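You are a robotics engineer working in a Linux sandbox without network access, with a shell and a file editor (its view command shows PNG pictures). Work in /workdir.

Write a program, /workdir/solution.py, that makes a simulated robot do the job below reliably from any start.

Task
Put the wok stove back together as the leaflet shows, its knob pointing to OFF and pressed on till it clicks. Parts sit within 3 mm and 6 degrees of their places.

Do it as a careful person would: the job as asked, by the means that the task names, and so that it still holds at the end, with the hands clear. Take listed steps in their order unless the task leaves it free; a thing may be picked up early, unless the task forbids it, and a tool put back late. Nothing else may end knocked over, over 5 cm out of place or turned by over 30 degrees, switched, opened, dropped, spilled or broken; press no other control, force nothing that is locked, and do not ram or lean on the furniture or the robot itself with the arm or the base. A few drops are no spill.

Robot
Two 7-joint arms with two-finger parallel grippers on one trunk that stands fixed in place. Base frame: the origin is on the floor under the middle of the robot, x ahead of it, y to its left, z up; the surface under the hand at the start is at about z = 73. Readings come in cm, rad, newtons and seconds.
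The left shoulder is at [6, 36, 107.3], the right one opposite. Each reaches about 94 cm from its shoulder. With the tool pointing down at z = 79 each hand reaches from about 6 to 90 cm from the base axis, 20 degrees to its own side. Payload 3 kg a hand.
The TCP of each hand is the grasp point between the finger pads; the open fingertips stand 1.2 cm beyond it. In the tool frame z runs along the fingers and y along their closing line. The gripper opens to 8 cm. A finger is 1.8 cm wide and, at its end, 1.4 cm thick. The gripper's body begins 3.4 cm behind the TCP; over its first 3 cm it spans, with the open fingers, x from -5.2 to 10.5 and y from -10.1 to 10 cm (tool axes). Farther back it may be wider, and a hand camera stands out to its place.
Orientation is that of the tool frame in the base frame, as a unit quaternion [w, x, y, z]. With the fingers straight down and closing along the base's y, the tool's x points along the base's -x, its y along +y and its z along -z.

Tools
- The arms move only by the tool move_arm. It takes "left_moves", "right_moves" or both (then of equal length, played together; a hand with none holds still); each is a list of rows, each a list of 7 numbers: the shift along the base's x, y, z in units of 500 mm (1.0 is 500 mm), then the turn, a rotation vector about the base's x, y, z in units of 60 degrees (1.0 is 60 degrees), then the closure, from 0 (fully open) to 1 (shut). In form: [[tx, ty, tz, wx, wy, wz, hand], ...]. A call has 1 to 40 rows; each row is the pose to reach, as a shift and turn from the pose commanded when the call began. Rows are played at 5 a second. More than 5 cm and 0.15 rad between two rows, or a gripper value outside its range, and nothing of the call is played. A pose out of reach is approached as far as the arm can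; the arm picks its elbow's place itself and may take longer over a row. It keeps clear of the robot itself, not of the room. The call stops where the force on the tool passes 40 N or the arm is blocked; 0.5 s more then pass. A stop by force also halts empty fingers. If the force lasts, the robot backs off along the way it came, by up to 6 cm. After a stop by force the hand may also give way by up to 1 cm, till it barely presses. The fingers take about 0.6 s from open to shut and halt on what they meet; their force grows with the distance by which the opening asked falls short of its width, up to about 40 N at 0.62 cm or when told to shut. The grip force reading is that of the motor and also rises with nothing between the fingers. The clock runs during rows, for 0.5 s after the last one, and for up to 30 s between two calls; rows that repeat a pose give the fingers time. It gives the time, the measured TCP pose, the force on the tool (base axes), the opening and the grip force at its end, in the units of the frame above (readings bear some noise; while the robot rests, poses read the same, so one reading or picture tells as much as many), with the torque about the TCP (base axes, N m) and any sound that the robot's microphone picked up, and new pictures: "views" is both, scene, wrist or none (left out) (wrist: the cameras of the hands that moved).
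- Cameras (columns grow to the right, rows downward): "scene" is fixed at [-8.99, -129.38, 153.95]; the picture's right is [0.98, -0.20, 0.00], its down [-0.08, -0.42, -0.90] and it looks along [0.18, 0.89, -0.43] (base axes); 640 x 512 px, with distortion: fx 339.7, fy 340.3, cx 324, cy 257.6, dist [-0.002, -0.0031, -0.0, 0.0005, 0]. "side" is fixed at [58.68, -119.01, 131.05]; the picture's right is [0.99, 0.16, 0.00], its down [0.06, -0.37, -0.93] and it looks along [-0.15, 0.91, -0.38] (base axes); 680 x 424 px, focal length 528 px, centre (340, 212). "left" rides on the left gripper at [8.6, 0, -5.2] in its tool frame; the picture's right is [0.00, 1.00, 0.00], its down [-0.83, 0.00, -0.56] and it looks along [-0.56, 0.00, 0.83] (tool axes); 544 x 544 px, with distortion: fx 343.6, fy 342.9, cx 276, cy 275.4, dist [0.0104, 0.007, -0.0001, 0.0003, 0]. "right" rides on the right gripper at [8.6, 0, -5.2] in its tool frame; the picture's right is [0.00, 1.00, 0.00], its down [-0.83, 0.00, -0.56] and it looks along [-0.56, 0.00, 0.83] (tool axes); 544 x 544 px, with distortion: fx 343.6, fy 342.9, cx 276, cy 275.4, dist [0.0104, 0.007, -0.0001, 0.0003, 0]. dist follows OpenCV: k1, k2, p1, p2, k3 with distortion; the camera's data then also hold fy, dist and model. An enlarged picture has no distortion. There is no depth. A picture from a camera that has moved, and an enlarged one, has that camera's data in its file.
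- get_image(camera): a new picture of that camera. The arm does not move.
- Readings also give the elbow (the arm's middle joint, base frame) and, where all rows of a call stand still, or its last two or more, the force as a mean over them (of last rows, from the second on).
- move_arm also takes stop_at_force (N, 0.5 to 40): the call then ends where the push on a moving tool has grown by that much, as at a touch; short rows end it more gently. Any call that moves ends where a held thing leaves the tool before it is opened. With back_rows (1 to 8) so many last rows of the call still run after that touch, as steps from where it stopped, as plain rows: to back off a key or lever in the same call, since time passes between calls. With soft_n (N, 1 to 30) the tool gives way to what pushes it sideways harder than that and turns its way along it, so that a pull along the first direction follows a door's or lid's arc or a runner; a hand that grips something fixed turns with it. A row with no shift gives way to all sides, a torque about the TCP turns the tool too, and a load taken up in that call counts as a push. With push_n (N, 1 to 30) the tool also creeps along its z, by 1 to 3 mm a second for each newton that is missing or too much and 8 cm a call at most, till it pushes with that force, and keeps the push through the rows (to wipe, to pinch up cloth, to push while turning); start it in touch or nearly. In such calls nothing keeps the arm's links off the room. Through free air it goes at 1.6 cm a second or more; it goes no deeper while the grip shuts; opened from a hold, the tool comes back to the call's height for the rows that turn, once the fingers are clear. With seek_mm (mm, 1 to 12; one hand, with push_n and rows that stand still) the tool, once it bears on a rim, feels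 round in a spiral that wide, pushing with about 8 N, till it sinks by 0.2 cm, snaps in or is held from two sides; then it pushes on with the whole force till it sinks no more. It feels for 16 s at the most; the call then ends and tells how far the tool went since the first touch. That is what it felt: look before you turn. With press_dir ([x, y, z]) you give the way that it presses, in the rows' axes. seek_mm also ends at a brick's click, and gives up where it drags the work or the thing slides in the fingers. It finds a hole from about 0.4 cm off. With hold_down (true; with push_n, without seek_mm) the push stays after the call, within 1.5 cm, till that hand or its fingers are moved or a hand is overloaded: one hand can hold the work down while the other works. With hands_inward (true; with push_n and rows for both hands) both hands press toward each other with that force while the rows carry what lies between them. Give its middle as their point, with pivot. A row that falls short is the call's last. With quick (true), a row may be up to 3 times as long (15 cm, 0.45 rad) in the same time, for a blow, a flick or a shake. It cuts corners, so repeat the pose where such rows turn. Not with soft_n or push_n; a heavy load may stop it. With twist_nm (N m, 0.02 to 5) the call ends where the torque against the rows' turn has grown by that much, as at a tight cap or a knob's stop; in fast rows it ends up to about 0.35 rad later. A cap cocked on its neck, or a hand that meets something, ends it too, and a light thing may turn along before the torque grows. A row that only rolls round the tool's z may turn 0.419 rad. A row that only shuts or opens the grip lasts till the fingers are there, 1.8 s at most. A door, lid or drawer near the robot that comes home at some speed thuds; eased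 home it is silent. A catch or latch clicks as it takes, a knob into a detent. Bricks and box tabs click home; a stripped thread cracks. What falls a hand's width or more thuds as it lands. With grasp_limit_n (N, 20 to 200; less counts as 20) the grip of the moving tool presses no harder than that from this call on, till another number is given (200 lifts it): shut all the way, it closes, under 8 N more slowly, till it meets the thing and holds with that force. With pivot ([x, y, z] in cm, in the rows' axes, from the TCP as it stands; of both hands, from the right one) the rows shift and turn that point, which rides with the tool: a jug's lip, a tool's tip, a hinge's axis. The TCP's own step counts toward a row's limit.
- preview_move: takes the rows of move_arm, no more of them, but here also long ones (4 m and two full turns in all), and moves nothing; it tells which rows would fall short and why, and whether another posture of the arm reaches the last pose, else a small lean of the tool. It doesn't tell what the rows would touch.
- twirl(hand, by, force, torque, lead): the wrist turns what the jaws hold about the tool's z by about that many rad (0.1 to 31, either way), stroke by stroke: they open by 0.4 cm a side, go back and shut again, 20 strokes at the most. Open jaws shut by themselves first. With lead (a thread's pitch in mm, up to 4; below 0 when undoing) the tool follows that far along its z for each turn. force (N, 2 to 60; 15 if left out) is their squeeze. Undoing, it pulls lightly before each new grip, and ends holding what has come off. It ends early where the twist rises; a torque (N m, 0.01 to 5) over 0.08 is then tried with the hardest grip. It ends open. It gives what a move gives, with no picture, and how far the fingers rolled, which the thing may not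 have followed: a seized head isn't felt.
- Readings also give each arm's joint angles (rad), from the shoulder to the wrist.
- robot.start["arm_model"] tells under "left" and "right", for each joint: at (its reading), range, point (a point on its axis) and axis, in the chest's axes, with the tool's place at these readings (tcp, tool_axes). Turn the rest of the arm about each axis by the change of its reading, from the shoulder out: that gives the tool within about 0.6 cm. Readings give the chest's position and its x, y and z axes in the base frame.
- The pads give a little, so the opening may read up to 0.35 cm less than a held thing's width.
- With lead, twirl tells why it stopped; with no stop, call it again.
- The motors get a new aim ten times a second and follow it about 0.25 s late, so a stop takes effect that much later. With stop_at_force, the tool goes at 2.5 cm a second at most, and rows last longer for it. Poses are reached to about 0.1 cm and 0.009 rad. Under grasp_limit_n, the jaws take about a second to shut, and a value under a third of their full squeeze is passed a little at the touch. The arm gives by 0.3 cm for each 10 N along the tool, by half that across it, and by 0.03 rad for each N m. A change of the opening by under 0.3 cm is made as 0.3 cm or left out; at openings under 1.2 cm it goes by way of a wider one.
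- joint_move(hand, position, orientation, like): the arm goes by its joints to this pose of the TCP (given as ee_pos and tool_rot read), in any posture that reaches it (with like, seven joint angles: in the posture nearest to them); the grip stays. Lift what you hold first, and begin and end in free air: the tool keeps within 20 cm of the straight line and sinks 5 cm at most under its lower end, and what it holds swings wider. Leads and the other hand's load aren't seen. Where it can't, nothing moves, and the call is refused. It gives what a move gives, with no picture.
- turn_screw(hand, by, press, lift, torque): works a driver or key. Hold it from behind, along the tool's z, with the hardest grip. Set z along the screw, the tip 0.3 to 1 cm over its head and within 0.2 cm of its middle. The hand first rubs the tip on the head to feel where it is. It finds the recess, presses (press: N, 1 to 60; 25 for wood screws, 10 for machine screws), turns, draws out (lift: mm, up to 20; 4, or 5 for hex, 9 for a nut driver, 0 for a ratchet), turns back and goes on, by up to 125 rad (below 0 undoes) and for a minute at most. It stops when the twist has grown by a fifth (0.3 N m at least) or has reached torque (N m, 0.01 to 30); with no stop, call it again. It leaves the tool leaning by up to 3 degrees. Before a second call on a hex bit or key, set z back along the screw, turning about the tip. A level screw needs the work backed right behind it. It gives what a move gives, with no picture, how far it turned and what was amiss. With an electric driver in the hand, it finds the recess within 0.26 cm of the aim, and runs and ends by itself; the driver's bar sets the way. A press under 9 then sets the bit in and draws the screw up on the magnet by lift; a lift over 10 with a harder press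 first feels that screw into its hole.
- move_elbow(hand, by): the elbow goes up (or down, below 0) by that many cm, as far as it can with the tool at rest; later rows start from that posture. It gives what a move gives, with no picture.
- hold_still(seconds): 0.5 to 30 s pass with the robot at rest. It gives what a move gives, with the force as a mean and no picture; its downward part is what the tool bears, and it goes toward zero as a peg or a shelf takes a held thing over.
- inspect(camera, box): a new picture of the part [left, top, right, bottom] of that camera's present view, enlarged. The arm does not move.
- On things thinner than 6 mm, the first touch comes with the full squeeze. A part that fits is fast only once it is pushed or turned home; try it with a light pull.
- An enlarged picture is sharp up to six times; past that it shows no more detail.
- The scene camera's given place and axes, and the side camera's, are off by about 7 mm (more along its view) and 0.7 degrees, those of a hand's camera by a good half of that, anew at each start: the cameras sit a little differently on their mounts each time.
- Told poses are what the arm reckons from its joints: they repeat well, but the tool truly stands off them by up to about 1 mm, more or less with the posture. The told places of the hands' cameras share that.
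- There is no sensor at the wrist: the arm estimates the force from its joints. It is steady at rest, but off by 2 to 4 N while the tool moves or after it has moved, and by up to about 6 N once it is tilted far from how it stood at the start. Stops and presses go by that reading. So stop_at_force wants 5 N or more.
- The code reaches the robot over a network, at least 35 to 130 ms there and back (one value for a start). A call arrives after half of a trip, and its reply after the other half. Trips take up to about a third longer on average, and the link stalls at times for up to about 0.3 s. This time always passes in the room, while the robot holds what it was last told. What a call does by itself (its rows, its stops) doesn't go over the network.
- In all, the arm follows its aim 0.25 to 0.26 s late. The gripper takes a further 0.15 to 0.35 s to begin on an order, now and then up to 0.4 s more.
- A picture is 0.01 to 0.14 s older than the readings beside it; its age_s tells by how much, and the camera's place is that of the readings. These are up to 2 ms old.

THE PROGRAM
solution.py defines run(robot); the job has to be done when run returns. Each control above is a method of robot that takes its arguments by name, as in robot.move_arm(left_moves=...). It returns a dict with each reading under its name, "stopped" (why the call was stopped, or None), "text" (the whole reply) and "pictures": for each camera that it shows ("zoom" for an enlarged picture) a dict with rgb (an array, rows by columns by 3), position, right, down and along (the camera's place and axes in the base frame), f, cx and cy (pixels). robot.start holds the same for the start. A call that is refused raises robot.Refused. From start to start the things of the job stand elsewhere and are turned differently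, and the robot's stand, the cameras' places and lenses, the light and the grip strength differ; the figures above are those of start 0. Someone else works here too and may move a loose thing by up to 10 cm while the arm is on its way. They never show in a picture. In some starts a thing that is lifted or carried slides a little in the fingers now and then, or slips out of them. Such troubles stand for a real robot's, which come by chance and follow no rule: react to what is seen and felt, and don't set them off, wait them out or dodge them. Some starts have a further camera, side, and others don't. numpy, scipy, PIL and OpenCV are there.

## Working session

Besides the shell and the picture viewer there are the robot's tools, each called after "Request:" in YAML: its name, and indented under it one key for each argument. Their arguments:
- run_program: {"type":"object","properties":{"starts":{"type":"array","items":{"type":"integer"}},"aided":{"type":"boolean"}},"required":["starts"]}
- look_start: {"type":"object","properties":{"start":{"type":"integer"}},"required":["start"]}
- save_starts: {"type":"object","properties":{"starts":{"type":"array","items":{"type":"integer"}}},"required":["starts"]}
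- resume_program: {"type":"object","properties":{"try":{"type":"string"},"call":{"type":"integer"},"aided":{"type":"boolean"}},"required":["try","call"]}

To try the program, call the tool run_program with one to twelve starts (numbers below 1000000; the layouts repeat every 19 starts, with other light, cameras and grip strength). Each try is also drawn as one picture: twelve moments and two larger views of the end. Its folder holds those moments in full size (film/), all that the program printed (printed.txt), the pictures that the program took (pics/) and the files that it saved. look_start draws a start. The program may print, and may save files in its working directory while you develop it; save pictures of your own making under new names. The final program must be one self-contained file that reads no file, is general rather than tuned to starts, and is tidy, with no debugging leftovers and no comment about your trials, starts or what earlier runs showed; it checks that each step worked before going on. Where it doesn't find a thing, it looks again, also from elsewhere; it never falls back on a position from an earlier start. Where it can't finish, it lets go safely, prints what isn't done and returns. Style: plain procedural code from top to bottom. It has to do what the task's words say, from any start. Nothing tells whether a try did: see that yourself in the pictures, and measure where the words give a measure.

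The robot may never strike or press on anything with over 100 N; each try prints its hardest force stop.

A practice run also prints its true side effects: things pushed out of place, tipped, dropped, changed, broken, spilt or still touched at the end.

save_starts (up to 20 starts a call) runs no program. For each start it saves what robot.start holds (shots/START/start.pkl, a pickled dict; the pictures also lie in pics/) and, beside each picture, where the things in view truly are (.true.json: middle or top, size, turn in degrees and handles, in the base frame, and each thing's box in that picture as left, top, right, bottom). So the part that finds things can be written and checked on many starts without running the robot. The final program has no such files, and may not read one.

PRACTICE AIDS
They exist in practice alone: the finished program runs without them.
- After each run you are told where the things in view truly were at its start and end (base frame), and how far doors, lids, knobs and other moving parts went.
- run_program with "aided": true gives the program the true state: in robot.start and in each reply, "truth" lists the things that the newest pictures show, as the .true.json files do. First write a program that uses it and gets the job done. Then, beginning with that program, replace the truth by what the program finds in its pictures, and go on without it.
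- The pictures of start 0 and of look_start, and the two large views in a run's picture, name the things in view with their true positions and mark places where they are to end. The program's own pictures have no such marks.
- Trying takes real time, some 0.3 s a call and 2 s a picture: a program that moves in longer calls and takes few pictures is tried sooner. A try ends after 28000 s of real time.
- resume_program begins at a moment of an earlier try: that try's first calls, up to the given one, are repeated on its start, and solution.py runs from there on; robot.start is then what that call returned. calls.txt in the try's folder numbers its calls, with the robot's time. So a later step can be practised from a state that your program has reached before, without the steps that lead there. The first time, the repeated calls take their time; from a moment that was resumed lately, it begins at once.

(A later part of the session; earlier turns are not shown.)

```bash
cd /workdir && cat dev/src/c_*.py dev/src/d_*.py
```

```text
def ranked(results):
    return sorted(results, key=lambda result: -result[1])


def best_of(results):
    return ranked(results)[0]


def apart(results, distance):
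    """The results, best first, without those that lie near a better one."""
    kept = []
    for pose, score in ranked(results):
        if all(np.linalg.norm((pose - other)[:2, 3]) > distance for other, _ in kept):
            kept.append((pose, score))
    return kept


def polish(views, shape, pose, others=(), spread=0.15, lean=3.0, tries=8, stiff=FREE):
    """Fits from several nearby first guesses, as chamfers put look-alike edges side by side."""
    chance = np.random.default_rng(0)
    best = fit(views, shape, pose, others, FINE, stiff)
    middle = carry(pose, shape.edges[:, 0].mean(0))
    sight = unit(middle - views[-1].camera[:3, 3])
    free = np.array(stiff) == 0
    for k in range(tries):
        nudge = (0.4 * chance.normal(0, spread, 3) + 2 * chance.normal(0, spread) * sight) * free[:3]
        twist = np.radians(chance.normal(0, lean, 3)) * free[3:]
        twist -= (twist @ pose[:3, 2]) * pose[:3, 2]
        guess = shift(*nudge) @ spin_at(middle, twist) @ (best[0] if k > tries / 2 else pose)
        best = best_of([best, fit(views, shape, guess, others, FINE if k % 2 else COARSE, stiff)])
    return best_of([best, fit(views, shape, best[0], others, FINE[2:], stiff)])


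def leanings(shape):
    """The ways in which a round part may lean, as turns about its middle."""
    radius, height = shape.edges[:, 0, 0].max(), height_of(shape)
    angles = (7, 14) if radius > 7 else (9, 18) if radius > 4 else (13, 26, 38)
    turns = [np.eye(4)]
    for k, degrees in enumerate(angles):
        for angle in np.linspace(0, 2 * np.pi, 12 if k else 8, endpoint=False):
            turns.append(spin_at(UP * height / 2, np.radians(degrees) * np.array([np.cos(angle), np.sin(angle), 0])))
    return turns


def attitudes(shape):
    """A round part turned every way, with its middle over the origin and its lowest point at that level."""
    count = int(25 + 45 * shape.edges[:, 0, 0].max())
    for k in range(count):
        pose = turn("z", 137.5 * k) @ turn("y", np.degrees(np.arccos(1 - 2 * k / (count - 1))))
        points = carry(pose, shape.edges[:, 0])
        yield shift(*-points[:, :2].mean(0), -points[:, 2].min()) @ pose


def share_in_sight(view, shape, pose, others):
    """1 for a thing in plain sight, less where much of it is hidden or outside the picture."""
    return min(len(visible_edges(view, shape, pose, others)[0]) / (0.35 * len(shape.edges)), 1.0)


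def is_edge_on(view, pose):
    """Seen so, a round part's edges are straight lines, and any straight line would pass for it."""
    return abs(unit(view.camera[:3, 3] - pose[:3, 3]) @ pose[:3, 2]) < 0.35


def without_edges_of(view, known):
    """The view with the edges of known things rubbed out, so that a search passes them by."""
    slant = view.slant.copy()
    for one in known:
        for pixel in project(view, visible_edges(view, one.shape, one.pose, known)[0]):
            cv2.circle(slant, (round(pixel[0]), round(pixel[1])), 3, (0, 0), -1)
    return SimpleNamespace(**{**vars(view), "slant": slant})


def scan(view, shape, levels, heading=0.0, others=()):
    """Where in the picture an upright model matches, best first; `levels` gives a place's height."""
    found = []
    for x in np.arange(28.0, 96, 8):
        for y in np.arange(-64.0, 65, 8):
            pose = shift(x, y, levels(x, y)) @ turn("z", heading)
            if in_picture(view, project(view, pose[:3, 3]), -10):
                pose, match = sweep(view, shape, pose, 4.1, others, 60)
                found.append((pose, match * share_in_sight(view, shape, pose, others)))
    return apart(found, 2.5)


def settle(view, shape, pose, others, half=1.6):
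    """The best fit of a round part near an upright first guess, however it leans."""
    swept = [sweep(view, shape, pose @ leaning, half, others) for leaning in leanings(shape)]
    return best_of([fit([view], shape, guess, others) for guess, _ in ranked(swept[1:])[:3] + swept[:1]])


def find_stove(view, level):
    found = []
    for collar, _ in scan(view, COLLAR, lambda x, y: level)[:4]:
        swept = [sweep(view, STOVE, collar @ turn("z", degrees), 0.6, samples=250) for degrees in range(0, 360, 3)]
        for guess, _ in ranked(swept)[:4]:
            found.append(fit([view], STOVE, guess, reaches=(0.5, 0.4) + COARSE, stiff=(0, 0, 0, 300, 300, 0)))
    return best_of(found + [(None, 0.0)])


def with_pointer(view, pose):
    """The knob's pose turned to its pointer, or None if no such pair of straight edges shows on its top."""
    headings, radii, sides = np.arange(0, 360, 1.5), np.arange(0.4, 1.62, 0.05), np.arange(-17, 18) * 0.02
    stripe = np.stack(np.meshgrid(radii, sides, 2.44), -1).reshape(-1, 3)
    pixels = np.array([project(view, carry(pose @ turn("z", heading), stripe)) for heading in headings])
    light = sample(view.image, pixels).reshape(len(headings), len(sides), len(radii), 3)
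    steps, sides = np.linalg.norm(light[:, 4:] - light[:, :-4], axis=3) + 1e-6, sides[2:-2]
    straight = np.percentile(steps, 30, axis=2)
    strength = np.sqrt(straight[:, 3:10].max(1) * straight[:, -10:-3].max(1))
    best = strength.argmax()
    if strength[best] < 2.2 * strength[abs(wrap(headings - headings[best])) > 40].max():
        return None
    middle = sum(np.average(sides[half, None] + 0 * radii, 0, steps[best, half] ** 4) / 2
                 for half in (sides < -0.07, sides > 0.07))
    slope = (np.polyfit(radii, middle, 1)[0] + np.mean(middle / radii)) / 2
    return pose @ turn("z", headings[best] + np.degrees(slope))


def is_dark(view, shape, pose):
    """Whether the picture is clearly darker within a model's outline than it is on the whole."""
    inside = project(view, carry(pose, shape.edges[:, 0] - 0.3 * shape.edges[:, 2:].sum(1)))
    return np.median(sample(view.image, inside[None])) < 0.87 * np.median(view.image)


def measure(view, kind, guess, others, either_way_up=False):
    """A loose or seated part's pose near a guess, or None if it isn't there."""
    in_holder = kind is SUPPORT
    shape, stiff = (kind.standing, LEVEL) if in_holder else (kind.shape, FREE)
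    pose, score = polish([view], shape, guess, others, stiff=stiff)
    if score < 0.72:
        guess = sweep(view, shape, guess, 1.6, others)[0] if in_holder else settle(view, shape, guess, others)[0]
        pose, score = best_of([(pose, score + 0.02), polish([view], shape, guess, others, stiff=stiff)])
    if kind.reversible and pose[2, 2] < -0.3:
        pose, score = polish([view], shape, pose @ overturned(shape), others)
    if either_way_up and not (in_holder or kind.reversible):
        other_way, other_score = polish([view], shape, pose @ overturned(shape), others)
        pose, score = (other_way, other_score) if other_score > score + 0.04 else (pose, score)
    if score < 0.5 or in_holder and not is_dark(view, shape, pose):
        return None
    return with_pointer(view, pose) if kind is KNOB and tilt_of(pose) < 45 else pose


def measure_held(view, kind, guess, tool):
    """A held part's pose, or None. It may have slid down between the pads, or been turned there."""
    expected = max(len(visible_edges(view, kind.shape, guess, ())[0]), 1)

    def tried(first, *options):
        pose, score = fit([view], kind.shape, first, (), *options)
        in_sight = min(len(visible_edges(view, kind.shape, pose, ())[0]) / expected, 1)
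        return pose, score * in_sight - 0.008 * tilt_of(inverse(guess) @ pose)

    best = guess, 0.0
    for degrees in (0, -5, 5, -10, 10):
        turned = spin_at(tool[:3, 3], np.radians(degrees) * tool[:3, 1]) @ guess
        fits = [tried(shift(*side * tool[:3, 1] - slid * UP) @ turned, COARSE, CLAMPED)
                for slid in np.arange(-0.3, 2.6, 0.3) for side in (-0.12, 0.12)]
        best = best_of([best] + [tried(pose, FINE) for pose, _ in ranked(fits)[:4]])
        if best[1] > 0.68:
            break
    if best[1] < 0.45:
        return None
    pointed = with_pointer(view, best[0]) if kind is KNOB else None
    return best[0] if pointed is None else pointed


# ---------------------------------------------------------------- arms

DOWN = turn("y", 180)
OPEN = 8.0


class Stuck(Exception):
    """The job can't go on."""


class Dropped(Exception):
    """The held part has left the fingers."""


def tool_pose(reading, hand):
    pose = shift(*reading[hand + "_ee_pos"])
    pose[:3, :3] = Rotation.from_quat(np.roll(reading[hand + "_tool_rot"], -1)).as_matrix()
    return pose


def make_arm(robot, hand):
    """`aim` and `asked` are the commanded pose and opening, `tool` and `opening` the measured ones."""
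    start = robot.start
    tool, picture = tool_pose(start, hand), start["pictures"][hand]
    shoulder = np.add(start["chest position"], np.dot(start["arm_model"][hand]["point"][1], start["chest axes"]))
    return SimpleNamespace(robot=robot, hand=hand, side=np.sign(shoulder[1]), shoulder=shoulder,
                           aim=tool, tool=tool, asked=OPEN, opening=start[hand + "_opening"], load=None,
                           force=np.zeros(3), snapped=False,
                           lens=picture, mount=inverse(tool) @ told_camera(picture), mount_error=np.eye(4))


def play(arm, poses, **options):
    """Moves the tool through the poses. Tells whether it got to the last one."""
    for first in range(0, len(poses), 20):
        batch = poses[first:first + 20]
        rows = [[*(pose - arm.aim)[:3, 3] / 50, *rotation_of(pose @ inverse(arm.aim)) / np.radians(60),
                 1 - arm.asked / OPEN] for pose in batch]
        reply = arm.robot.move_arm(**{arm.hand + "_moves": np.array(rows).tolist()}, **options)
        arm.tool, arm.opening = tool_pose(reply, arm.hand), reply[arm.hand + "_opening"]
        arm.force = np.array(reply[arm.hand + "_force"])
        arm.snapped |= any(sound in str(reply.get("heard")) for sound in ("snap", "click"))
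        fell_short = "out of reach" in reply["text"] or np.linalg.norm((arm.tool - batch[-1])[:3, 3]) > 2.5
        arm.aim = arm.tool if reply["stopped"] or fell_short or "push_n" in options else batch[-1]
        if arm.load and arm.opening < arm.load.width - 0.45:
            item, arm.load = arm.load.item, None
            item.pose, item.last_seen, item.astray = None, arm.tool, True
            raise Dropped
        miss = inverse(batch[-1]) @ arm.aim
        if reply["stopped"] or fell_short and np.linalg.norm([*miss[:3, 3], *10 * rotation_of(miss)]) > 1:
            return False
    return True


def grip(arm, opening):
    arm.asked = min(opening, OPEN)
    for _ in range(3):
        if play(arm, [arm.aim] * 3):
            break


def spare_reach(arm, pose):
    """How much farther the wrist could be from the shoulder."""
    flange = pose[:3, 3] - 20.7 * pose[:3, 2] - arm.shoulder
    along = flange @ pose[:3, 2]
    return 71.9 - np.hypot(along, np.linalg.norm(flange - along * pose[:3, 2]) - 8.8)


def within_reach(arm, pose, spare=2.5):
    """The pose, drawn in towards the shoulder if it is too far out."""
    inward = unit((arm.shoulder - pose[:3, 3]) * [1, 1, 0])
    for _ in range(3):
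        pose = shift(*inward * max(spare - spare_reach(arm, pose), 0)) @ pose
    return pose


def easiest_yaw(arm, pose):
    return heading_of(pose[:3, 3] - arm.shoulder) - 45 * arm.side


def yaw_of(arm, pose):
    """The hand's turn about the vertical, counted the way round that its wrist can go."""
    *_, z, w = Rotation.from_matrix((pose @ DOWN)[:3, :3]).as_quat()
    easiest = easiest_yaw(arm, pose)
    return easiest + wrap(2 * heading_of((w, z)) - easiest)


def twist_of(arm, pose):
    """How far the wrist's last joint is from the middle of its range, with the elbow up."""
    flange = pose[:3, 3] - 20.7 * pose[:3, 2] - arm.shoulder
    outward, span = unit(flange), np.clip(71.9 - spare_reach(arm, pose), 20, 71.8)
    rise = np.arccos((32.6 ** 2 + span ** 2 - 39.3 ** 2) / (2 * 32.6 * span))
    elbow = 32.6 * (np.cos(rise) * outward + np.sin(rise) * unit(UP - outward[2] * outward))
    by_yaw = yaw_of(arm, pose) - easiest_yaw(arm, pose)
    return by_yaw + wrap(heading_of((elbow - flange) @ pose[:3, :3]) + 45 * arm.side - by_yaw)


def line(arm, start, goal, pace=3.5):
    """Evenly spaced poses from one pose to another."""
    ends = []
    for pose in (start, goal):
        yaw = yaw_of(arm, pose)
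        ends.append([*pose[:3, 3], yaw, *rotation_of(turn("z", -yaw) @ pose @ DOWN)])
    change = np.subtract(ends[1], ends[0])
    angle = np.radians(abs(change[3])) + np.linalg.norm(change[4:])
    count = int(max(np.linalg.norm(change[:3]) / pace, angle / 0.13)) + 1
    return [shift(*a[:3]) @ turn("z", a[3]) @ spin(a[4:]) @ DOWN for a in np.linspace(*ends, count + 1)[1:]]


def glide(arm, goal, pace=3.5, **options):
    return play(arm, line(arm, arm.aim, goal, pace) + [goal], **options)


def gap_between(first, second):
    """About how far apart two things are."""
    gaps = []
    for one, other in ((first, second), (second, first)):
        points = carry(inverse(other.pose) @ one.pose, one.shape.edges[::3, 0])
        gaps.append(depth_outside(other.shape, points).min())
    return min(gaps) - first.margin - second.margin


def clearance(moving, standing):
    return min((gap_between(a, b) for a in moving for b in standing), default=np.inf)


def hand_at(pose, opening, load=None):
    things = [thing(PALM, pose, 0.25), thing(fingers(round(opening, 1)), pose)]
    return things + ([thing(load.item.kind.shape, pose @ load.pose)] if load else [])


def held_by(arm):
    return [thing(arm.load.item.kind.shape, arm.tool @ arm.load.pose, 0.15)] if arm.load else []


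def travel(arm, goal, standing):
    """Goes up, across and down to the goal, no higher than it takes to clear what stands about, and ends slowly."""
    start = arm.aim
    spare = min(spare_reach(arm, start), spare_reach(arm, goal), 2.5)
    for height in min(start[2, 3], goal[2, 3]) + np.arange(0, 30, 2):
        ends = [raised(pose, max(height - pose[2, 3], 0)) for pose in (start, goal)]
        across = [within_reach(arm, pose, spare) for pose in ends[:1] + line(arm, *ends)]
        if all(clearance(hand_at(pose, arm.opening, arm.load), standing) > (2 if arm.load else 1.2) for pose in across):
            break
    corners = [start] + across + [goal]
    path = [start] + [pose for a, b in zip(corners, corners[1:]) for pose in line(arm, a, b, 3.5 if arm.load else 4.5)]
    paces = [1.1 if np.linalg.norm((pose - goal)[:3, 3]) < 4 else 5 for pose in path[1:]]
    return play(arm, [pose for a, b, pace in zip(path, path[1:], paces) for pose in line(arm, a, b, pace)] + [goal])


def rest_pose(arm):
    return shift(40, 42 * arm.side, 108) @ DOWN


def unwind(arm):
    """Takes the hand up and back to its rest by the joints, into the posture that the arm began in."""
    glide(arm, raised(arm.aim, max(100 - arm.aim[2, 3], 0)))
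    try:
        reply = arm.robot.joint_move(hand=arm.hand, position=rest_pose(arm)[:3, 3].tolist(), orientation=[0, 0, 1, 0],
                                     like=list(arm.robot.start[arm.hand + "_joint angles"]))
    except arm.robot.Refused:
        return
    arm.aim = arm.tool = tool_pose(reply, arm.hand)


def viewpoint(arm, point, distance, yaw, lean):
    """Where the tool has to be for its camera to face a point."""
    pose = turn("z", yaw) @ turn("y", -lean) @ DOWN
    return within_reach(arm, shift(*(point - carry(pose @ arm.mount, UP * distance))) @ pose)


def look(arm, target=None):
    """The hand camera's view, enlarged to a thing and its margin if one is given."""
    size = np.array(arm.lens["rgb"].shape[1::-1])
    middle, half = size / 2, size.min() / 2
    if target:
        camera = arm.tool @ arm.mount @ arm.mount_error
        points = carry(inverse(camera) @ target.pose, target.shape.edges[:, 0])
        scale = arm.lens["f"] / np.maximum(points[:, 2:], 2)
        pixels = [arm.lens["cx"], arm.lens["cy"]] + scale * points[:, :2]
        low = (pixels - scale * target.margin).min(0).clip(0, size)
        high = (pixels + scale * target.margin).max(0).clip(0, size)
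        half = np.clip((high - low).max() / 2, half / 6, half)
        middle = np.clip((low + high) / 2, half, size - half)
    area = [int(value) for value in (*middle - half, *middle + half)]
    picture = arm.robot.inspect(camera=arm.hand, box=area)["pictures"]["zoom"]
    own_fingers = thing(fingers(round(arm.opening, 1)), arm.tool, 0.15)
    return make_view(picture, told_camera(picture) @ arm.mount_error, [own_fingers])
```

```bash
cd /workdir && cat dev/src/e_*.py dev/src/f_*.py
```

```text
# ---------------------------------------------------------------- finding things

TABLE_GUESS = 73.0

# Points of the worktop to face, each with the hand's yaw and lean.
STATIONS = [(66, -22, 0, -15), (66, 22, 0, -15), (64, -1, 0, -15), (48, -38, 0, -25), (48, 38, 0, -25),
            (42, 1, 0, -30), (80, -12, 170, -35), (80, 12, -170, -35), (72, -45, 60, -15), (72, 45, -60, -15)]

# Views of the stove for checking a camera: yaw, lean and how far to aim beside its middle.
CHECK_VIEWS = [(0, -25, 0), (0, 25, 6), (65, 0, -7), (-65, 0, 7), (-160, -30, -6), (-110, -15, 0), (-35, 10, -6), (35, -10, 6)]


def pose_of(job, item):
    return job.stove @ item.seat if item.seated else item.pose


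def scenery(job, without=None):
    """All that is known to stand about."""
    if job.stove is None:
        return []
    things = [thing(TABLE, raised(job.board, -BOARD_HEIGHT)), thing(BOARD, job.board), thing(STOVE, job.stove)]
    things += [thing(HOLDER, pose) for pose in job.holders] + job.giving_hand
    return things + [thing(item.kind.shape, pose_of(job, item)) for item in job.items
                     if pose_of(job, item) is not None and item is not without]


def screens(job, without=None):
    """The things that may hide a part."""
    return scenery(job, without)[2:]


def level_at(job, x, y):
    on_board = depth_outside(BOARD, carry(inverse(job.board), [[x, y, job.board[2, 3] - 0.5]]))[0] < 0
    return job.board[2, 3] - (0 if on_board else BOARD_HEIGHT)


def go(job, arm, goal):
    """Takes a hand to a pose, once the other hand is out of its way. Tells whether it got there."""
    if clearance(hand_at(goal, arm.opening, arm.load), scenery(job)) < -0.3:
        return False
    standing = scenery(job) + ([] if job.board is None else [thing(BEHIND_BOARD, job.board)])
    for other in job.arms:
        if other is not arm and not other.load and np.linalg.norm((other.aim - rest_pose(other))[:3, 3]) > 1:
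            if not travel(other, rest_pose(other), standing):
                unwind(other)
    if travel(arm, goal, standing):
        return True
    unwind(arm)
    return travel(arm, goal, standing)


def view_from(job, station):
    x, y, yaw, lean = station
    arm = next(arm for arm in job.arms if arm.side * y >= 0)
    if arm.asked < OPEN:
        grip(arm, OPEN)
    go(job, arm, viewpoint(arm, np.array([x, y, TABLE_GUESS]), 48, yaw, lean))
    return arm, look(arm)


def board_under(stove):
    return shift(*stove[:3, 3]) @ turn("z", heading_of(stove[:3, 0])) @ shift(-1.8, 0, -STOVE_HEIGHT)


def locate_stove(job):
    for station in STATIONS:
        _, view = view_from(job, station)
        pose, score = find_stove(view, TABLE_GUESS + BOARD_HEIGHT + STOVE_HEIGHT)
        if score > 0.5:
            job.stove, job.board = pose, board_under(pose)
            return
    raise Stuck("the stove was not found")


def refit_stove(view, pose, others, half, stiff=FREE):
    swept = [sweep(view, STOVE, pose @ turn("z", degrees), half, others, 250) for degrees in (-2, 0, 2)]
    guess = best_of(swept)[0]
    return best_of([fit([view], STOVE, first, others, (0.4,) + COARSE, stiff) for first in (pose, guess)])


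def solve_mount(sightings, stove):
    """The error of a camera's told pose, and the stove's pose, that agree with all its sightings."""
    marks = FITTINGS.edges[::25, 0]

    def unpack(values):
        return shift(*values[:3]) @ spin(values[3:6]), stove @ shift(*values[6:9]) @ spin(values[9:])

    def misfit(values):
        error, pose = unpack(values)
        terms = [0.6 * values[:3], 40 * values[3:6], 300 * pose[2, :2]]
        for told, seen in sightings:
            expected, found = carry(inverse(told @ error) @ pose, marks), carry(seen, marks)
            terms.append((expected[:, :2] * found[:, 2:] / expected[:, 2:] - found[:, :2]).ravel())
        return np.concatenate(terms)

    return unpack(least_squares(misfit, np.zeros(12)).x)


def feel_plate(job, arm):
    """Pictures tell heights least well, so the shut fingertips touch the stove's plate lightly."""
    spot = job.stove @ shift(-8, 0, 1.2) @ DOWN
    grip(arm, 0)
    go(job, arm, raised(spot, 1.5))
    for _ in range(12):
        if not glide(arm, raised(arm.aim, -0.25), 0.1) or (arm.tool - arm.aim)[2, 3] > 0.2:
            break
    rise = (arm.tool - spot)[2, 3]
    glide(arm, raised(spot, 5))
    arm.mount_error = inverse(arm.mount) @ shift(0, 0, -rise) @ arm.mount @ arm.mount_error
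    job.stove = raised(job.stove, rise)


def calibrate(job, arm):
    """Looks at the stove from several sides to learn how the camera really sits on the hand."""
    sightings = []
    facing = heading_of(job.stove[:3, 3] - arm.shoulder)
    for yaw, lean, aside in CHECK_VIEWS:
        yaw = facing + yaw * arm.side
        go(job, arm, viewpoint(arm, job.stove[:3, 3] + carry(turn("z", yaw), [0, aside, 0]), 31, yaw, lean))
        view = look(arm, thing(FITTINGS, job.stove, 3))
        pose, score = refit_stove(view, job.stove, [], 1.5 if sightings else 3.0)
        if score > 0.5:
            sightings.append((view.camera @ inverse(arm.mount_error), view.to_camera @ pose))
            arm.mount_error, job.stove = solve_mount(sightings, job.stove)
        if len(sightings) == 5:
            feel_plate(job, arm)
            job.board = board_under(job.stove)
            return
    raise Stuck(f"the {arm.hand} hand's camera could not be checked against the stove")


def refit_board(job, view):
    guess = sweep(view, BOARD, job.board, 4, screens(job), 200)[0]
    pose, score = fit([view], BOARD, guess, screens(job), (0.5, 0.4, 0.3, 0.2, 0.15), LEVEL)
    if score > 0.5:
        job.board = pose


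def sight(job, arm, item, guess, resting=True):
    """Takes an enlarged picture round a guess. Gives the part's pose if it is seen to rest there."""
    view, others = look(arm, thing(item.kind.shape, guess, 2.0)), screens(job, item) + held_by(arm)
    pose = measure(view, item.kind, guess, others, item.astray)
    if pose is None or tilt_of(pose) > 42 and not item.astray or share_in_sight(view, item.kind.shape, pose, others) < 0.4:
        return None
    standing = [one for one in scenery(job, item) if one.shape is not HOLDER]
    return pose if not resting or abs(clearance([thing(item.kind.shape, pose)], standing)) < 0.5 else None


def seen_again(job, arm, item, resting=True):
    """Measures a part anew, or forgets it if it has left its place."""
    pose = sight(job, arm, item, item.pose, resting)
    if pose is None:
        forget(item)
    item.pose = pose
    return pose is not None


def confirm(job, arm, item, guess):
    """As `sight`, but from two places for a part that has gone astray or that may be a drawing on the leaflet."""
    pose = sight(job, arm, item, guess)
    if pose is None or carry(inverse(job.board), pose[:3, 3])[0] < 16 and (item.kind is SUPPORT or not item.astray):
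        return pose
    glide(arm, shift(-3, -8 * arm.side, 0) @ arm.aim)
    again = sight(job, arm, item, pose)
    if item.kind is SUPPORT or again is None:
        return None
    middle = UP * height_of(item.kind.shape) / 2
    agree = np.linalg.norm(carry(again - pose, middle)) < 0.5 and abs(again[:3, 2] @ pose[:3, 2]) > 0.99
    return again if agree else None


def hunt(job, arm, view, item):
    """Looks more closely at the likeliest places for a part in a wide view."""
    shape, others = item.kind.standing or item.kind.shape, screens(job)
    unexplained = without_edges_of(view, scenery(job)[1:])
    matches = scan(unexplained, shape, lambda x, y: level_at(job, x, y), heading_of(job.board[:3, 0]), others)
    free = [pose for pose, match in matches if match > 0.35 and clearance([thing(shape, pose)], others) > -0.8]
    for guess in free[:4]:
        item.pose = confirm(job, arm, item, guess)
        if item.pose is not None:
            if item.kind is SUPPORT:
                job.holders.append(item.pose)
            return


def likely_poses(job, view, shape, point):
    """How a round part may lie near a point, any way up, on the stove or beside it; best first."""
    standing = scenery(job)
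    unexplained, guesses = without_edges_of(view, standing[1:]), []
    for x, y in np.mgrid[-12:13:8, -12:13:8].reshape(2, -1).T + point:
        beyond_stove = depth_outside(CASING, carry(inverse(job.stove), [[x, y, job.stove[2, 3] - 3]]))[0]
        levels = [level_at(job, x, y)] if beyond_stove > -4 else []
        levels += [job.stove[2, 3] + 0.5, job.stove[2, 3] + 3.5] if beyond_stove < 4 else []
        guesses += [shift(x, y, z) @ pose for z in levels for pose in attitudes(shape)]
    matches = [sweep(unexplained, shape, guess, 4.1, samples=60) for guess in guesses if not is_edge_on(view, guess)]
    fits = [fit([view], shape, guess, screens(job), (0.5, 0.4) + COARSE) for guess, _ in ranked(matches)[:60]]
    return apart([(pose, score + sweep(unexplained, shape, pose, 0.1)[1]) for pose, score in fits if score > 0.35
                  and not is_edge_on(view, pose) and abs(clearance([thing(shape, pose)], standing)) < 1.8], 1.0)


def rummage(job, item, station):
    """Looks more closely at the likeliest poses of a part that has gone astray."""
    arm, view = view_from(job, station)
    for guess, _ in likely_poses(job, view, item.kind.shape, station[:2])[:4]:
        item.pose = confirm(job, arm, item, guess)
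        if item.pose is not None:
            return


def survey(job, station):
    """Forgets the loose parts that have left their places in this view, and seeks the missing ones."""
    arm, view = view_from(job, station)
    refit_board(job, view)
    for item in job.items:
        shape, others = item.kind.standing or item.kind.shape, screens(job, item)
        if not item.seated and item.pose is not None and share_in_sight(view, shape, item.pose, others) == 1:
            if sweep(view, shape, item.pose, 0.5, others)[1] < 0.3:
                forget(item)
    missed = set()
    for item in job.items:
        if not item.seated and item.pose is None and item.kind.name not in missed:
            hunt(job, arm, view, item)
            if item.pose is None:
                missed.add(item.kind.name)


def forget(item):
    item.last_seen, item.pose = item.pose, None


def locate(job, item):
    """Looks from one station after another, nearest to the part's last place first."""
    x, y = item.last_seen[:2, 3]
    stations = sorted(STATIONS, key=lambda station: np.hypot(station[0] - x, station[1] - y))
    side = 1 if y > 0 else -1
    if item.astray and item.kind is not SUPPORT:
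        for station in (x, y, -170 * side, -30), (x, y, -20 * side, -15):
            if item.pose is None:
                rummage(job, item, station)
    for station in stations:
        if item.pose is None:
            survey(job, station)
    for station in stations:
        if item.pose is None and item.kind is not SUPPORT:
            item.astray = True
            rummage(job, item, station)
    if item.pose is None:
        raise Stuck(f"the {item.kind.name} was not found")


# ---------------------------------------------------------------- planning

APPROACH_SLACK = 1.3


def spun(place):
    return [place @ turn("z", degrees) for degrees in range(0, 360, 15)]


def alike(kind, place):
    """The poses of a part that do as well as this one."""
    return [place] if kind.keyed else spun(place)


def grasps(kind):
    """Each way to hold a part: its cost, the tool's pose on the part and the width held; best first."""
    ways = []
    for way in kind.holds:
        for lean in range(-50, 51, 10):
            reach_down = 1.2 * np.cos(np.radians(lean)) + 0.9 * abs(np.sin(np.radians(lean)))
            for rank, tips in enumerate(way.tips):
                cost = way.cost + rank + max(lean / 7, -lean / 10) * (2 if way.at[1] else 1)
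                spot = shift(*way.at, tips) @ turn("y", 180 * way.from_below) @ shift(0, 0, reach_down)
                poses = [spot @ turn("z", degrees) @ turn("y", -lean) @ DOWN for degrees in way.turns]
                ways += [SimpleNamespace(cost=cost, pose=pose, width=way.width) for pose in poses]
    return sorted(ways, key=lambda way: way.cost)


def strain(arm, pose, before):
    """What a pose costs the arm in reach, in the wrist's twist and in turning from the pose before."""
    reach = min(spare_reach(arm, pose), spare_reach(arm, raised(pose, 5)))
    yaw, sideways = yaw_of(arm, pose), max(tilt_of(pose @ DOWN) - 50, 0)
    if reach < 0.4 or sideways > 50 or abs(yaw - easiest_yaw(arm, pose)) > 160:
        return np.inf
    twist = abs(twist_of(arm, pose)) + 2.1 * sideways
    if twist > 150:
        return np.inf
    across = max(-arm.side * pose[1, 3] - 12, 0)
    turning = abs(yaw - yaw_of(arm, before))
    return max(3 - reach, 0) ** 2 + max(twist - 115, 0) / 20 + turning / 150 + across / 4 + sideways / 10


def backed_off(job, pose, distance):
    """A grasp's pose, backed off by the steepest way between the pads, or straight back from the other hand."""
    way = -pose[:3, 2] if job.giving_hand else unit(UP - pose[2, 1] * pose[:3, 1])
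    return shift(*distance * way) @ pose


def crowding(job, item, pose, opening, least):
    """What a pose costs by taking the hand near other things; nearer than `least` won't do."""
    hand = hand_at(pose, opening) + hand_at(backed_off(job, pose, 2.5), opening)[1:]
    standing = scenery(job, item)
    if clearance(hand, standing) < least:
        return np.inf
    beside = clearance([thing(one.shape, raised(one.pose, 0.6), one.margin) for one in hand], standing)
    behind = clearance(hand, [thing(BEHIND_BOARD, job.board)])
    return 5 * max(0.8 - beside, 0) + 3 * max(1.5 - behind, 0)


def best_pose(job, arm, item, places, grasp, opening, before, limit=np.inf, least=0.12):
    """The cheapest pose of the tool for a grasp on a part at any one of the places, with its cost."""
    poses = [place @ grasp for place in places]
    best = np.inf, None
    for cost, pose in sorted(((strain(arm, pose, before), pose) for pose in poses), key=lambda way: way[0]):
        if cost >= min(best[0], limit):
            break
        cost += crowding(job, item, pose, opening, least)
        if cost < best[0] - 0.05:
            best = cost, pose
    return best


def plan_move(job, item, stops):
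    """The best hand and grasp to take a part to some stops, each a choice of places; or None."""
    kind, best, limit = item.kind, None, 40.0
    for way in grasps(kind):
        if way.cost >= limit or gap_between(thing(PALM, way.pose), thing(kind.shape, np.eye(4))) < 0.4:
            continue
        for arm in (arm for arm in job.arms if not arm.load):
            cost, pick = best_pose(job, arm, item, alike(kind, item.pose), way.pose, way.width + APPROACH_SLACK,
                                   arm.aim, limit - way.cost)
            cost += way.cost
            for places in stops:
                if cost < limit:
                    cost += best_pose(job, arm, item, places, way.pose, way.width + kind.slack, pick, limit - cost)[0]
            if cost < limit:
                best, limit = SimpleNamespace(arm=arm, grasp=inverse(item.pose) @ pick, width=way.width, cost=cost), cost
    return best


def pose_for(job, arm, places, before):
    """The tool's pose that brings the held part to one of the places, or None."""
    load = arm.load
    opening = load.width + load.item.kind.slack
    return best_pose(job, arm, load.item, places, inverse(load.pose), opening, before, least=-0.15)[1]


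def free_places(job, item):
    """Places on the board with room for a part; roomy ones near where it was come first."""
    places = [job.board @ shift(x, y, 0) for x in range(-11, 11, 3) for y in range(-34, 35, 4)]
    rooms = [(place, clearance([thing(item.kind.shape, place)], screens(job, item))) for place in places]
    return [place for place, _ in ranked((place, min(room, 10) - 0.1 * np.linalg.norm((place - item.last_seen)[:2, 3]))
                                         for place, room in rooms if room > 0.7)]
```

```bash
cd /workdir && cat dev/src/g_*.py
```

```text
# ---------------------------------------------------------------- handling the parts

def take_hold(job, item, stops):
    """Closes in on a part, measuring it anew on the way, and grips it. Gives the arm that holds it, or None."""
    for distance in (11, 4):
        plan = plan_move(job, item, stops) or plan_move(job, item, [])
        if plan is None:
            forget(item)
            return None
        arm = plan.arm
        grip(arm, plan.width + APPROACH_SLACK if distance < 5 else OPEN)
        planned_for = item.pose
        if not go(job, arm, within_reach(arm, backed_off(job, item.pose @ plan.grasp, distance), 0.4)):
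            return None
        if not seen_again(job, arm, item):
            return None
    if tilt_of(inverse(planned_for) @ item.pose) > 12:
        return None
    goal = item.pose @ plan.grasp
    near = backed_off(job, goal, 3)
    glide(arm, near, 1)
    glide(arm, goal, 0.4, stop_at_force=14)
    if np.linalg.norm((arm.tool - goal)[:3, 3]) < 0.35:
        grip(arm, 0)
        if abs(arm.opening - plan.width) < 0.45:
            if item.kind.reversible and plan.grasp[2, 2] > 0:
                item.pose = item.pose @ overturned(item.kind.shape)
            arm.load = SimpleNamespace(item=item, pose=inverse(arm.tool) @ item.pose, width=plan.width)
            forget(item)
            return arm
        grip(arm, plan.width + APPROACH_SLACK)
    glide(arm, near, 1)
    return None


def pick_up(job, item, stops):
    arm = take_hold(job, item, stops)
    if arm:
        glide(arm, raised(arm.aim, 2.5), 0.6)
    return arm


def measure_load(arm):
    """Measures how the part sits in the fingers."""
    kind, guess = arm.load.item.kind, arm.tool @ arm.load.pose
    pose = measure_held(look(arm, thing(kind.shape, guess, 1.8)), kind, guess, arm.tool)
    if pose is not None:
        arm.load.pose = inverse(arm.tool) @ pose


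def measure_stove(job, arm):
    """Measures the stove in the same camera and posture as the held part, so that their errors cancel."""
    stove, score = refit_stove(look(arm), job.stove, screens(job)[1:] + held_by(arm), 0.6, LEVEL)
    if score > 0.5:
        job.stove = stove


def steer(arm, goal):
    """Brings the held part's foot to its goal more exactly than the joints' friction would."""
    foot = arm.load.pose[:3, 3]
    glide(arm, goal, 0.5)
    for _ in range(4):
        miss = (carry(goal, foot) - carry(arm.tool, foot)) * [1, 1, 0]
        if np.linalg.norm(miss) < 0.02:
            break
        play(arm, [shift(*0.6 * miss) @ arm.aim] * 2)


def beside(arm, pose):
    """A support's dark foot and the hole for it show well only side by side."""
    return shift(*2.8 * pose[:3, 1] * np.sign(pose[:3, 1] @ (arm.shoulder - pose[:3, 3]))) @ pose


def hover(job, arm, slot):
    """Holds the part over its seat, or another slot, till it is measured to be in line. Gives the tool's goal."""
    item, kind = arm.load.item, arm.load.item.kind
    for looks in range(6):
        place = job.stove @ raised(item.seat, kind.glides) if slot is None else slot
        if not kind.keyed:
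            place = place @ turn("z", heading_of((inverse(place) @ arm.tool @ arm.load.pose)[:3, 0]))
        goal = pose_for(job, arm, alike(kind, place), arm.aim)
        if goal is None:
            return None
        over = raised(beside(arm, goal) if kind is SUPPORT else goal, kind.entry + (1.0 if looks else 2.0))
        if looks and np.linalg.norm((over - arm.tool)[:3, 3]) < 0.5 and tilt_of(inverse(over) @ arm.tool) < 3:
            return goal
        if not (go(job, arm, raised(over, 0.5)) and glide(arm, over)):
            return None
        measure_load(arm)
        if slot is None:
            measure_stove(job, arm)
    return None


def press(arm, goal, force):
    """Pushes down ever harder, keeping the tool over its goal, till something snaps in or the push is firm."""
    for _ in range(25):
        aside = ((goal - arm.tool)[:3, 3] + 0.01 * arm.force) * [1, 1, 0]
        step = np.clip(0.015 * (force + 1 - arm.force[2]), 0.08, 0.25)
        free = play(arm, [shift(*0.6 * aside - step * UP) @ arm.aim] * 2)
        if not free or arm.snapped or arm.force[2] > force or (goal - arm.tool)[2, 3] > 0.35:
            break
    glide(arm, raised(goal, (arm.tool - goal)[2, 3]))


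def lower(arm, goal):
    """Lowers the held part into a seat. Gives how far short of it the part stopped."""
    kind = arm.load.item.kind
    arm.snapped = False
    steer(arm, raised(goal, kind.entry + 0.25))
    glide(arm, raised(arm.aim, -kind.entry - 0.35), 0.15, stop_at_force=10)
    if (arm.tool - goal)[2, 3] > 0.8 * kind.entry:
        play(arm, [arm.aim] * 5, push_n=12, seek_mm=3, press_dir=[0, 0, -1])
    short = (arm.tool - goal)[2, 3]
    if short < 0.8 * kind.entry and (short > 0.12 or kind.tight):
        press(arm, goal, kind.tight or 15)
    return (arm.tool - goal)[2, 3]


def let_go(arm):
    load, arm.load = arm.load, None
    grip(arm, load.width + load.item.kind.slack)
    load.item.pose = arm.tool @ load.pose
    glide(arm, raised(arm.aim, 4), 0.8)
    grip(arm, OPEN)
    glide(arm, raised(arm.aim, 3))


def put_down(job, arm, slot=None):
    """Sets the held part into its seat, or another slot, and lets go. Tells whether it went in."""
    entry = arm.load.item.kind.entry
    for _ in range(4):
        goal = hover(job, arm, slot)
        if goal is None:
            break
        if lower(arm, goal) < max(0.2, entry - 1.0):
            let_go(arm)
            return True
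        glide(arm, raised(goal, entry + 1.0), 0.5)
    return False


def stand_on_board(job, arm, attitude):
    """Sets the held part down on a free place of the board, if the hand can. Tells whether it could."""
    for place in free_places(job, arm.load.item):
        goal = pose_for(job, arm, spun(place @ attitude), arm.aim)
        if goal is not None and go(job, arm, raised(goal, 3)):
            glide(arm, raised(goal, -2.0), 0.2, stop_at_force=8)
            let_go(arm)
            return True
    return False


def hand_over(job, giver):
    """Holds out a part's top side for the other hand to take. Gives the arm that holds it in the end."""
    item = giver.load.item
    place = shift(58, 0, job.stove[2, 3] + 21) @ turn("x", 90 * giver.side)
    goal = pose_for(job, giver, spun(place), giver.aim)
    if goal is None or not go(job, giver, goal):
        return giver
    measure_load(giver)
    job.giving_hand = hand_at(giver.tool, giver.opening)
    item.pose = giver.tool @ giver.load.pose
    taker = take_hold(job, item, [spun(place) for place in free_places(job, item)[:1]])
    item.pose, job.giving_hand = None, []
    if taker is None:
        return giver
    giver.load = None
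    grip(giver, giver.opening + 1.5)
    glide(giver, giver.aim @ shift(0, 0, -10), 1)
    measure_load(taker)
    return taker


def set_aside(job, arm):
    """Puts the held part where it can be taken anew: a support back into its slot, others upright on the board."""
    item = arm.load.item
    if item.kind is SUPPORT and put_down(job, arm, item.last_seen):
        return
    if not stand_on_board(job, arm, np.eye(4)):
        arm = hand_over(job, arm)
        if not any(stand_on_board(job, arm, attitude) for attitude in (np.eye(4), overturned(item.kind.shape))):
            raise Stuck(f"there is no way to set the {item.kind.name} down")


def drag_poses(job, arm, track):
    """The tool's poses that take the held support's foot along a track, turning with the arm; or None."""
    best, limit = None, np.inf
    for degrees in range(0, 360, 10):
        places = [point @ turn("z", degrees + heading_of(point[:3, 3] - arm.shoulder)) for point in track]
        costs, poses = zip(*[best_pose(job, arm, arm.load.item, [place], inverse(arm.load.pose), 1.0, arm.aim, least=0)
                             for place in places])
        if sum(costs) < limit:
            best, limit = poses, sum(costs)
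    return best


def drag_track(job, item, height):
    """Places at some height in a part's hole, from where it is to the stove's left, away from the leaflet."""
    along, start = job.stove[:3, :3] @ [0.08, 1, 0], item.pose[:3, 3] + height * UP
    return [shift(*start + far * along) for far in np.linspace(0, 26 - carry(inverse(job.stove), start)[1], 12)]


def hook_and_drag(job, arm, item):
    """Lowers the held support's foot into a part's hole and pulls the part along."""
    for looks in range(6):
        poses = drag_poses(job, arm, drag_track(job, item, 1.4))
        if poses is None:
            return
        if looks:
            steer(arm, raised(poses[0], 1.7))
            glide(arm, raised(arm.aim, -1.7), 0.15, stop_at_force=7)
            if (arm.tool - poses[0])[2, 3] < 0.4:
                glide(arm, poses[-1], 0.5, stop_at_force=12)
                item.pose = shift(*(arm.tool @ arm.load.pose)[:2, 3], item.pose[2, 3])
                glide(arm, raised(arm.aim, 3), 0.4)
                return
            glide(arm, raised(poses[0], 2.5), 0.5)
        if not go(job, arm, raised(beside(arm, poses[0]), 2.5)):
            return
        measure_load(arm)
        if not seen_again(job, arm, item):
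            return


def drag_out(job, item):
    """Gets a part out from behind the stove, where no hand can take it, with a support for a hook."""
    if clearance([thing(item.kind.shape, place) for place in drag_track(job, item, 0)], screens(job, item)) < 0.3:
        raise Stuck(f"the {item.kind.name} can neither be reached nor dragged out")
    hook = next(other for other in job.items if other.kind is SUPPORT)
    locate(job, hook)
    arm = pick_up(job, hook, [spun(place) for place in drag_track(job, item, 0.9)[::11]])
    if arm is not None:
        hook_and_drag(job, arm, item)
        set_aside(job, arm)


def make_room(job, item):
    """For a part that no hand can take: moves aside the loose part in the way, or drags it out, or looks again."""
    for other in job.items:
        if other is not item and not other.seated and other.pose is not None and other.kind is not SUPPORT:
            without = SimpleNamespace(**{**vars(job), "items": [one for one in job.items if one is not other]})
            if np.linalg.norm((other.pose - item.pose)[:3, 3]) < 16 and plan_move(without, item, []):
                arm = pick_up(job, other, [])
                return arm and set_aside(job, arm)
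    x, y, _ = carry(inverse(job.stove), item.pose[:3, 3])
    if item.kind is CROWN and x > 12 and abs(y) < 22:
        drag_out(job, item)
    else:
        forget(item)


def is_seated(job, item):
    off = inverse(job.stove @ item.seat) @ item.pose
    turned = abs(heading_of(off[:3, 0])) if item.kind.keyed else 0
    return np.linalg.norm(off[:3, 3]) < 0.28 and tilt_of(off) < 4 and turned < 4


def press_with_tips(arm, item):
    """Presses a part home with the shut fingers, from where the hand stands over it."""
    grip(arm, 0)
    top = item.pose[2, 3] + height_of(item.kind.shape)
    glide(arm, raised(arm.aim, top + 1.8 - arm.aim[2, 3]), 1)
    glide(arm, raised(arm.aim, -1.0), 0.15, stop_at_force=8)
    press(arm, arm.tool, 35)
    glide(arm, raised(arm.aim, 5))
    grip(arm, OPEN)


def check_rings(job):
    """The rings sit on shallow steps only; the upper one has to be put on anew unless it is seen in its seat."""
    arm = job.arms[0]
    for item in [item for item in job.items if item.seated and item.kind in (FLAME_RING, RING_CAP)][-1:]:
        seat = job.stove @ item.seat
        for yaw, lean in (0, -25), (-35, -25), (35, -15):
            go(job, arm, viewpoint(arm, seat[:3, 3], 24, yaw, lean))
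            measure_stove(job, arm)
            item.pose = sight(job, arm, item, job.stove @ item.seat, resting=False)
            if item.pose is not None and is_seated(job, item):
                return
        item.seated, item.astray, item.last_seen = False, True, seat


def try_to_install(job, item):
    """One go at taking a part to its seat; what comes of it is checked in a picture."""
    for other in job.items:
        if other is item or other.astray:
            locate(job, other)
    if plan_move(job, item, []) is None:
        return make_room(job, item)
    arm = pick_up(job, item, [alike(item.kind, job.stove @ raised(item.seat, item.kind.glides))])
    if arm is None:
        return
    pointer_unseen = item.kind is KNOB and tilt_of(item.last_seen) > 45
    if pointer_unseen or not put_down(job, arm):
        set_aside(job, arm)
        return check_rings(job)
    item.pose = job.stove @ item.seat if item.kind is SUPPORT else raised(item.pose, -item.kind.glides)
    item.astray = False
    if item.kind is KNOB and not arm.snapped:
        press_with_tips(arm, item)
    if seen_again(job, arm, item, resting=False):
        item.seated = is_seated(job, item) and (arm.snapped or item.kind is not KNOB)
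    else:
        item.astray = True


def assemble(job):
    while not all(item.seated for item in job.items):
        item = next(item for item in job.items if not item.seated)
        if item.tries == 12:
            raise Stuck(f"the {item.kind.name} could not be brought into its seat")
        item.tries += 1
        with suppress(Dropped):
            try_to_install(job, item)
        if item.seated and item.kind in (CENTRE_CAP, KNOB):
            check_rings(job)


def stand_clear(job):
    """Lowers whatever is still held till it rests, lets go of it and takes both hands away."""
    for arm in job.arms:
        if arm.load:
            with suppress(Dropped):
                glide(arm, raised(arm.aim, -40), 0.3, stop_at_force=8)
                let_go(arm)
    for arm in job.arms:
        go(job, arm, rest_pose(arm))


def run(robot):
    items = [SimpleNamespace(kind=kind, seat=seat, pose=None, last_seen=shift(66, 0, TABLE_GUESS),
                             seated=False, astray=False, tries=0)
             for kind in LEAFLET_ORDER for seat in kind.seats]
    job = SimpleNamespace(arms=[make_arm(robot, hand) for hand in ("right", "left")],
                          stove=None, board=None, holders=[], giving_hand=[], items=items)
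    try:
        locate_stove(job)
        for arm, station in zip(job.arms, STATIONS):
            calibrate(job, arm)
            survey(job, station)
        assemble(job)
    except (Stuck, robot.Refused) as trouble:
        print(f"Not done: {trouble}. Still to go on:", ", ".join(item.kind.name for item in items if not item.seated))
    stand_clear(job)
```

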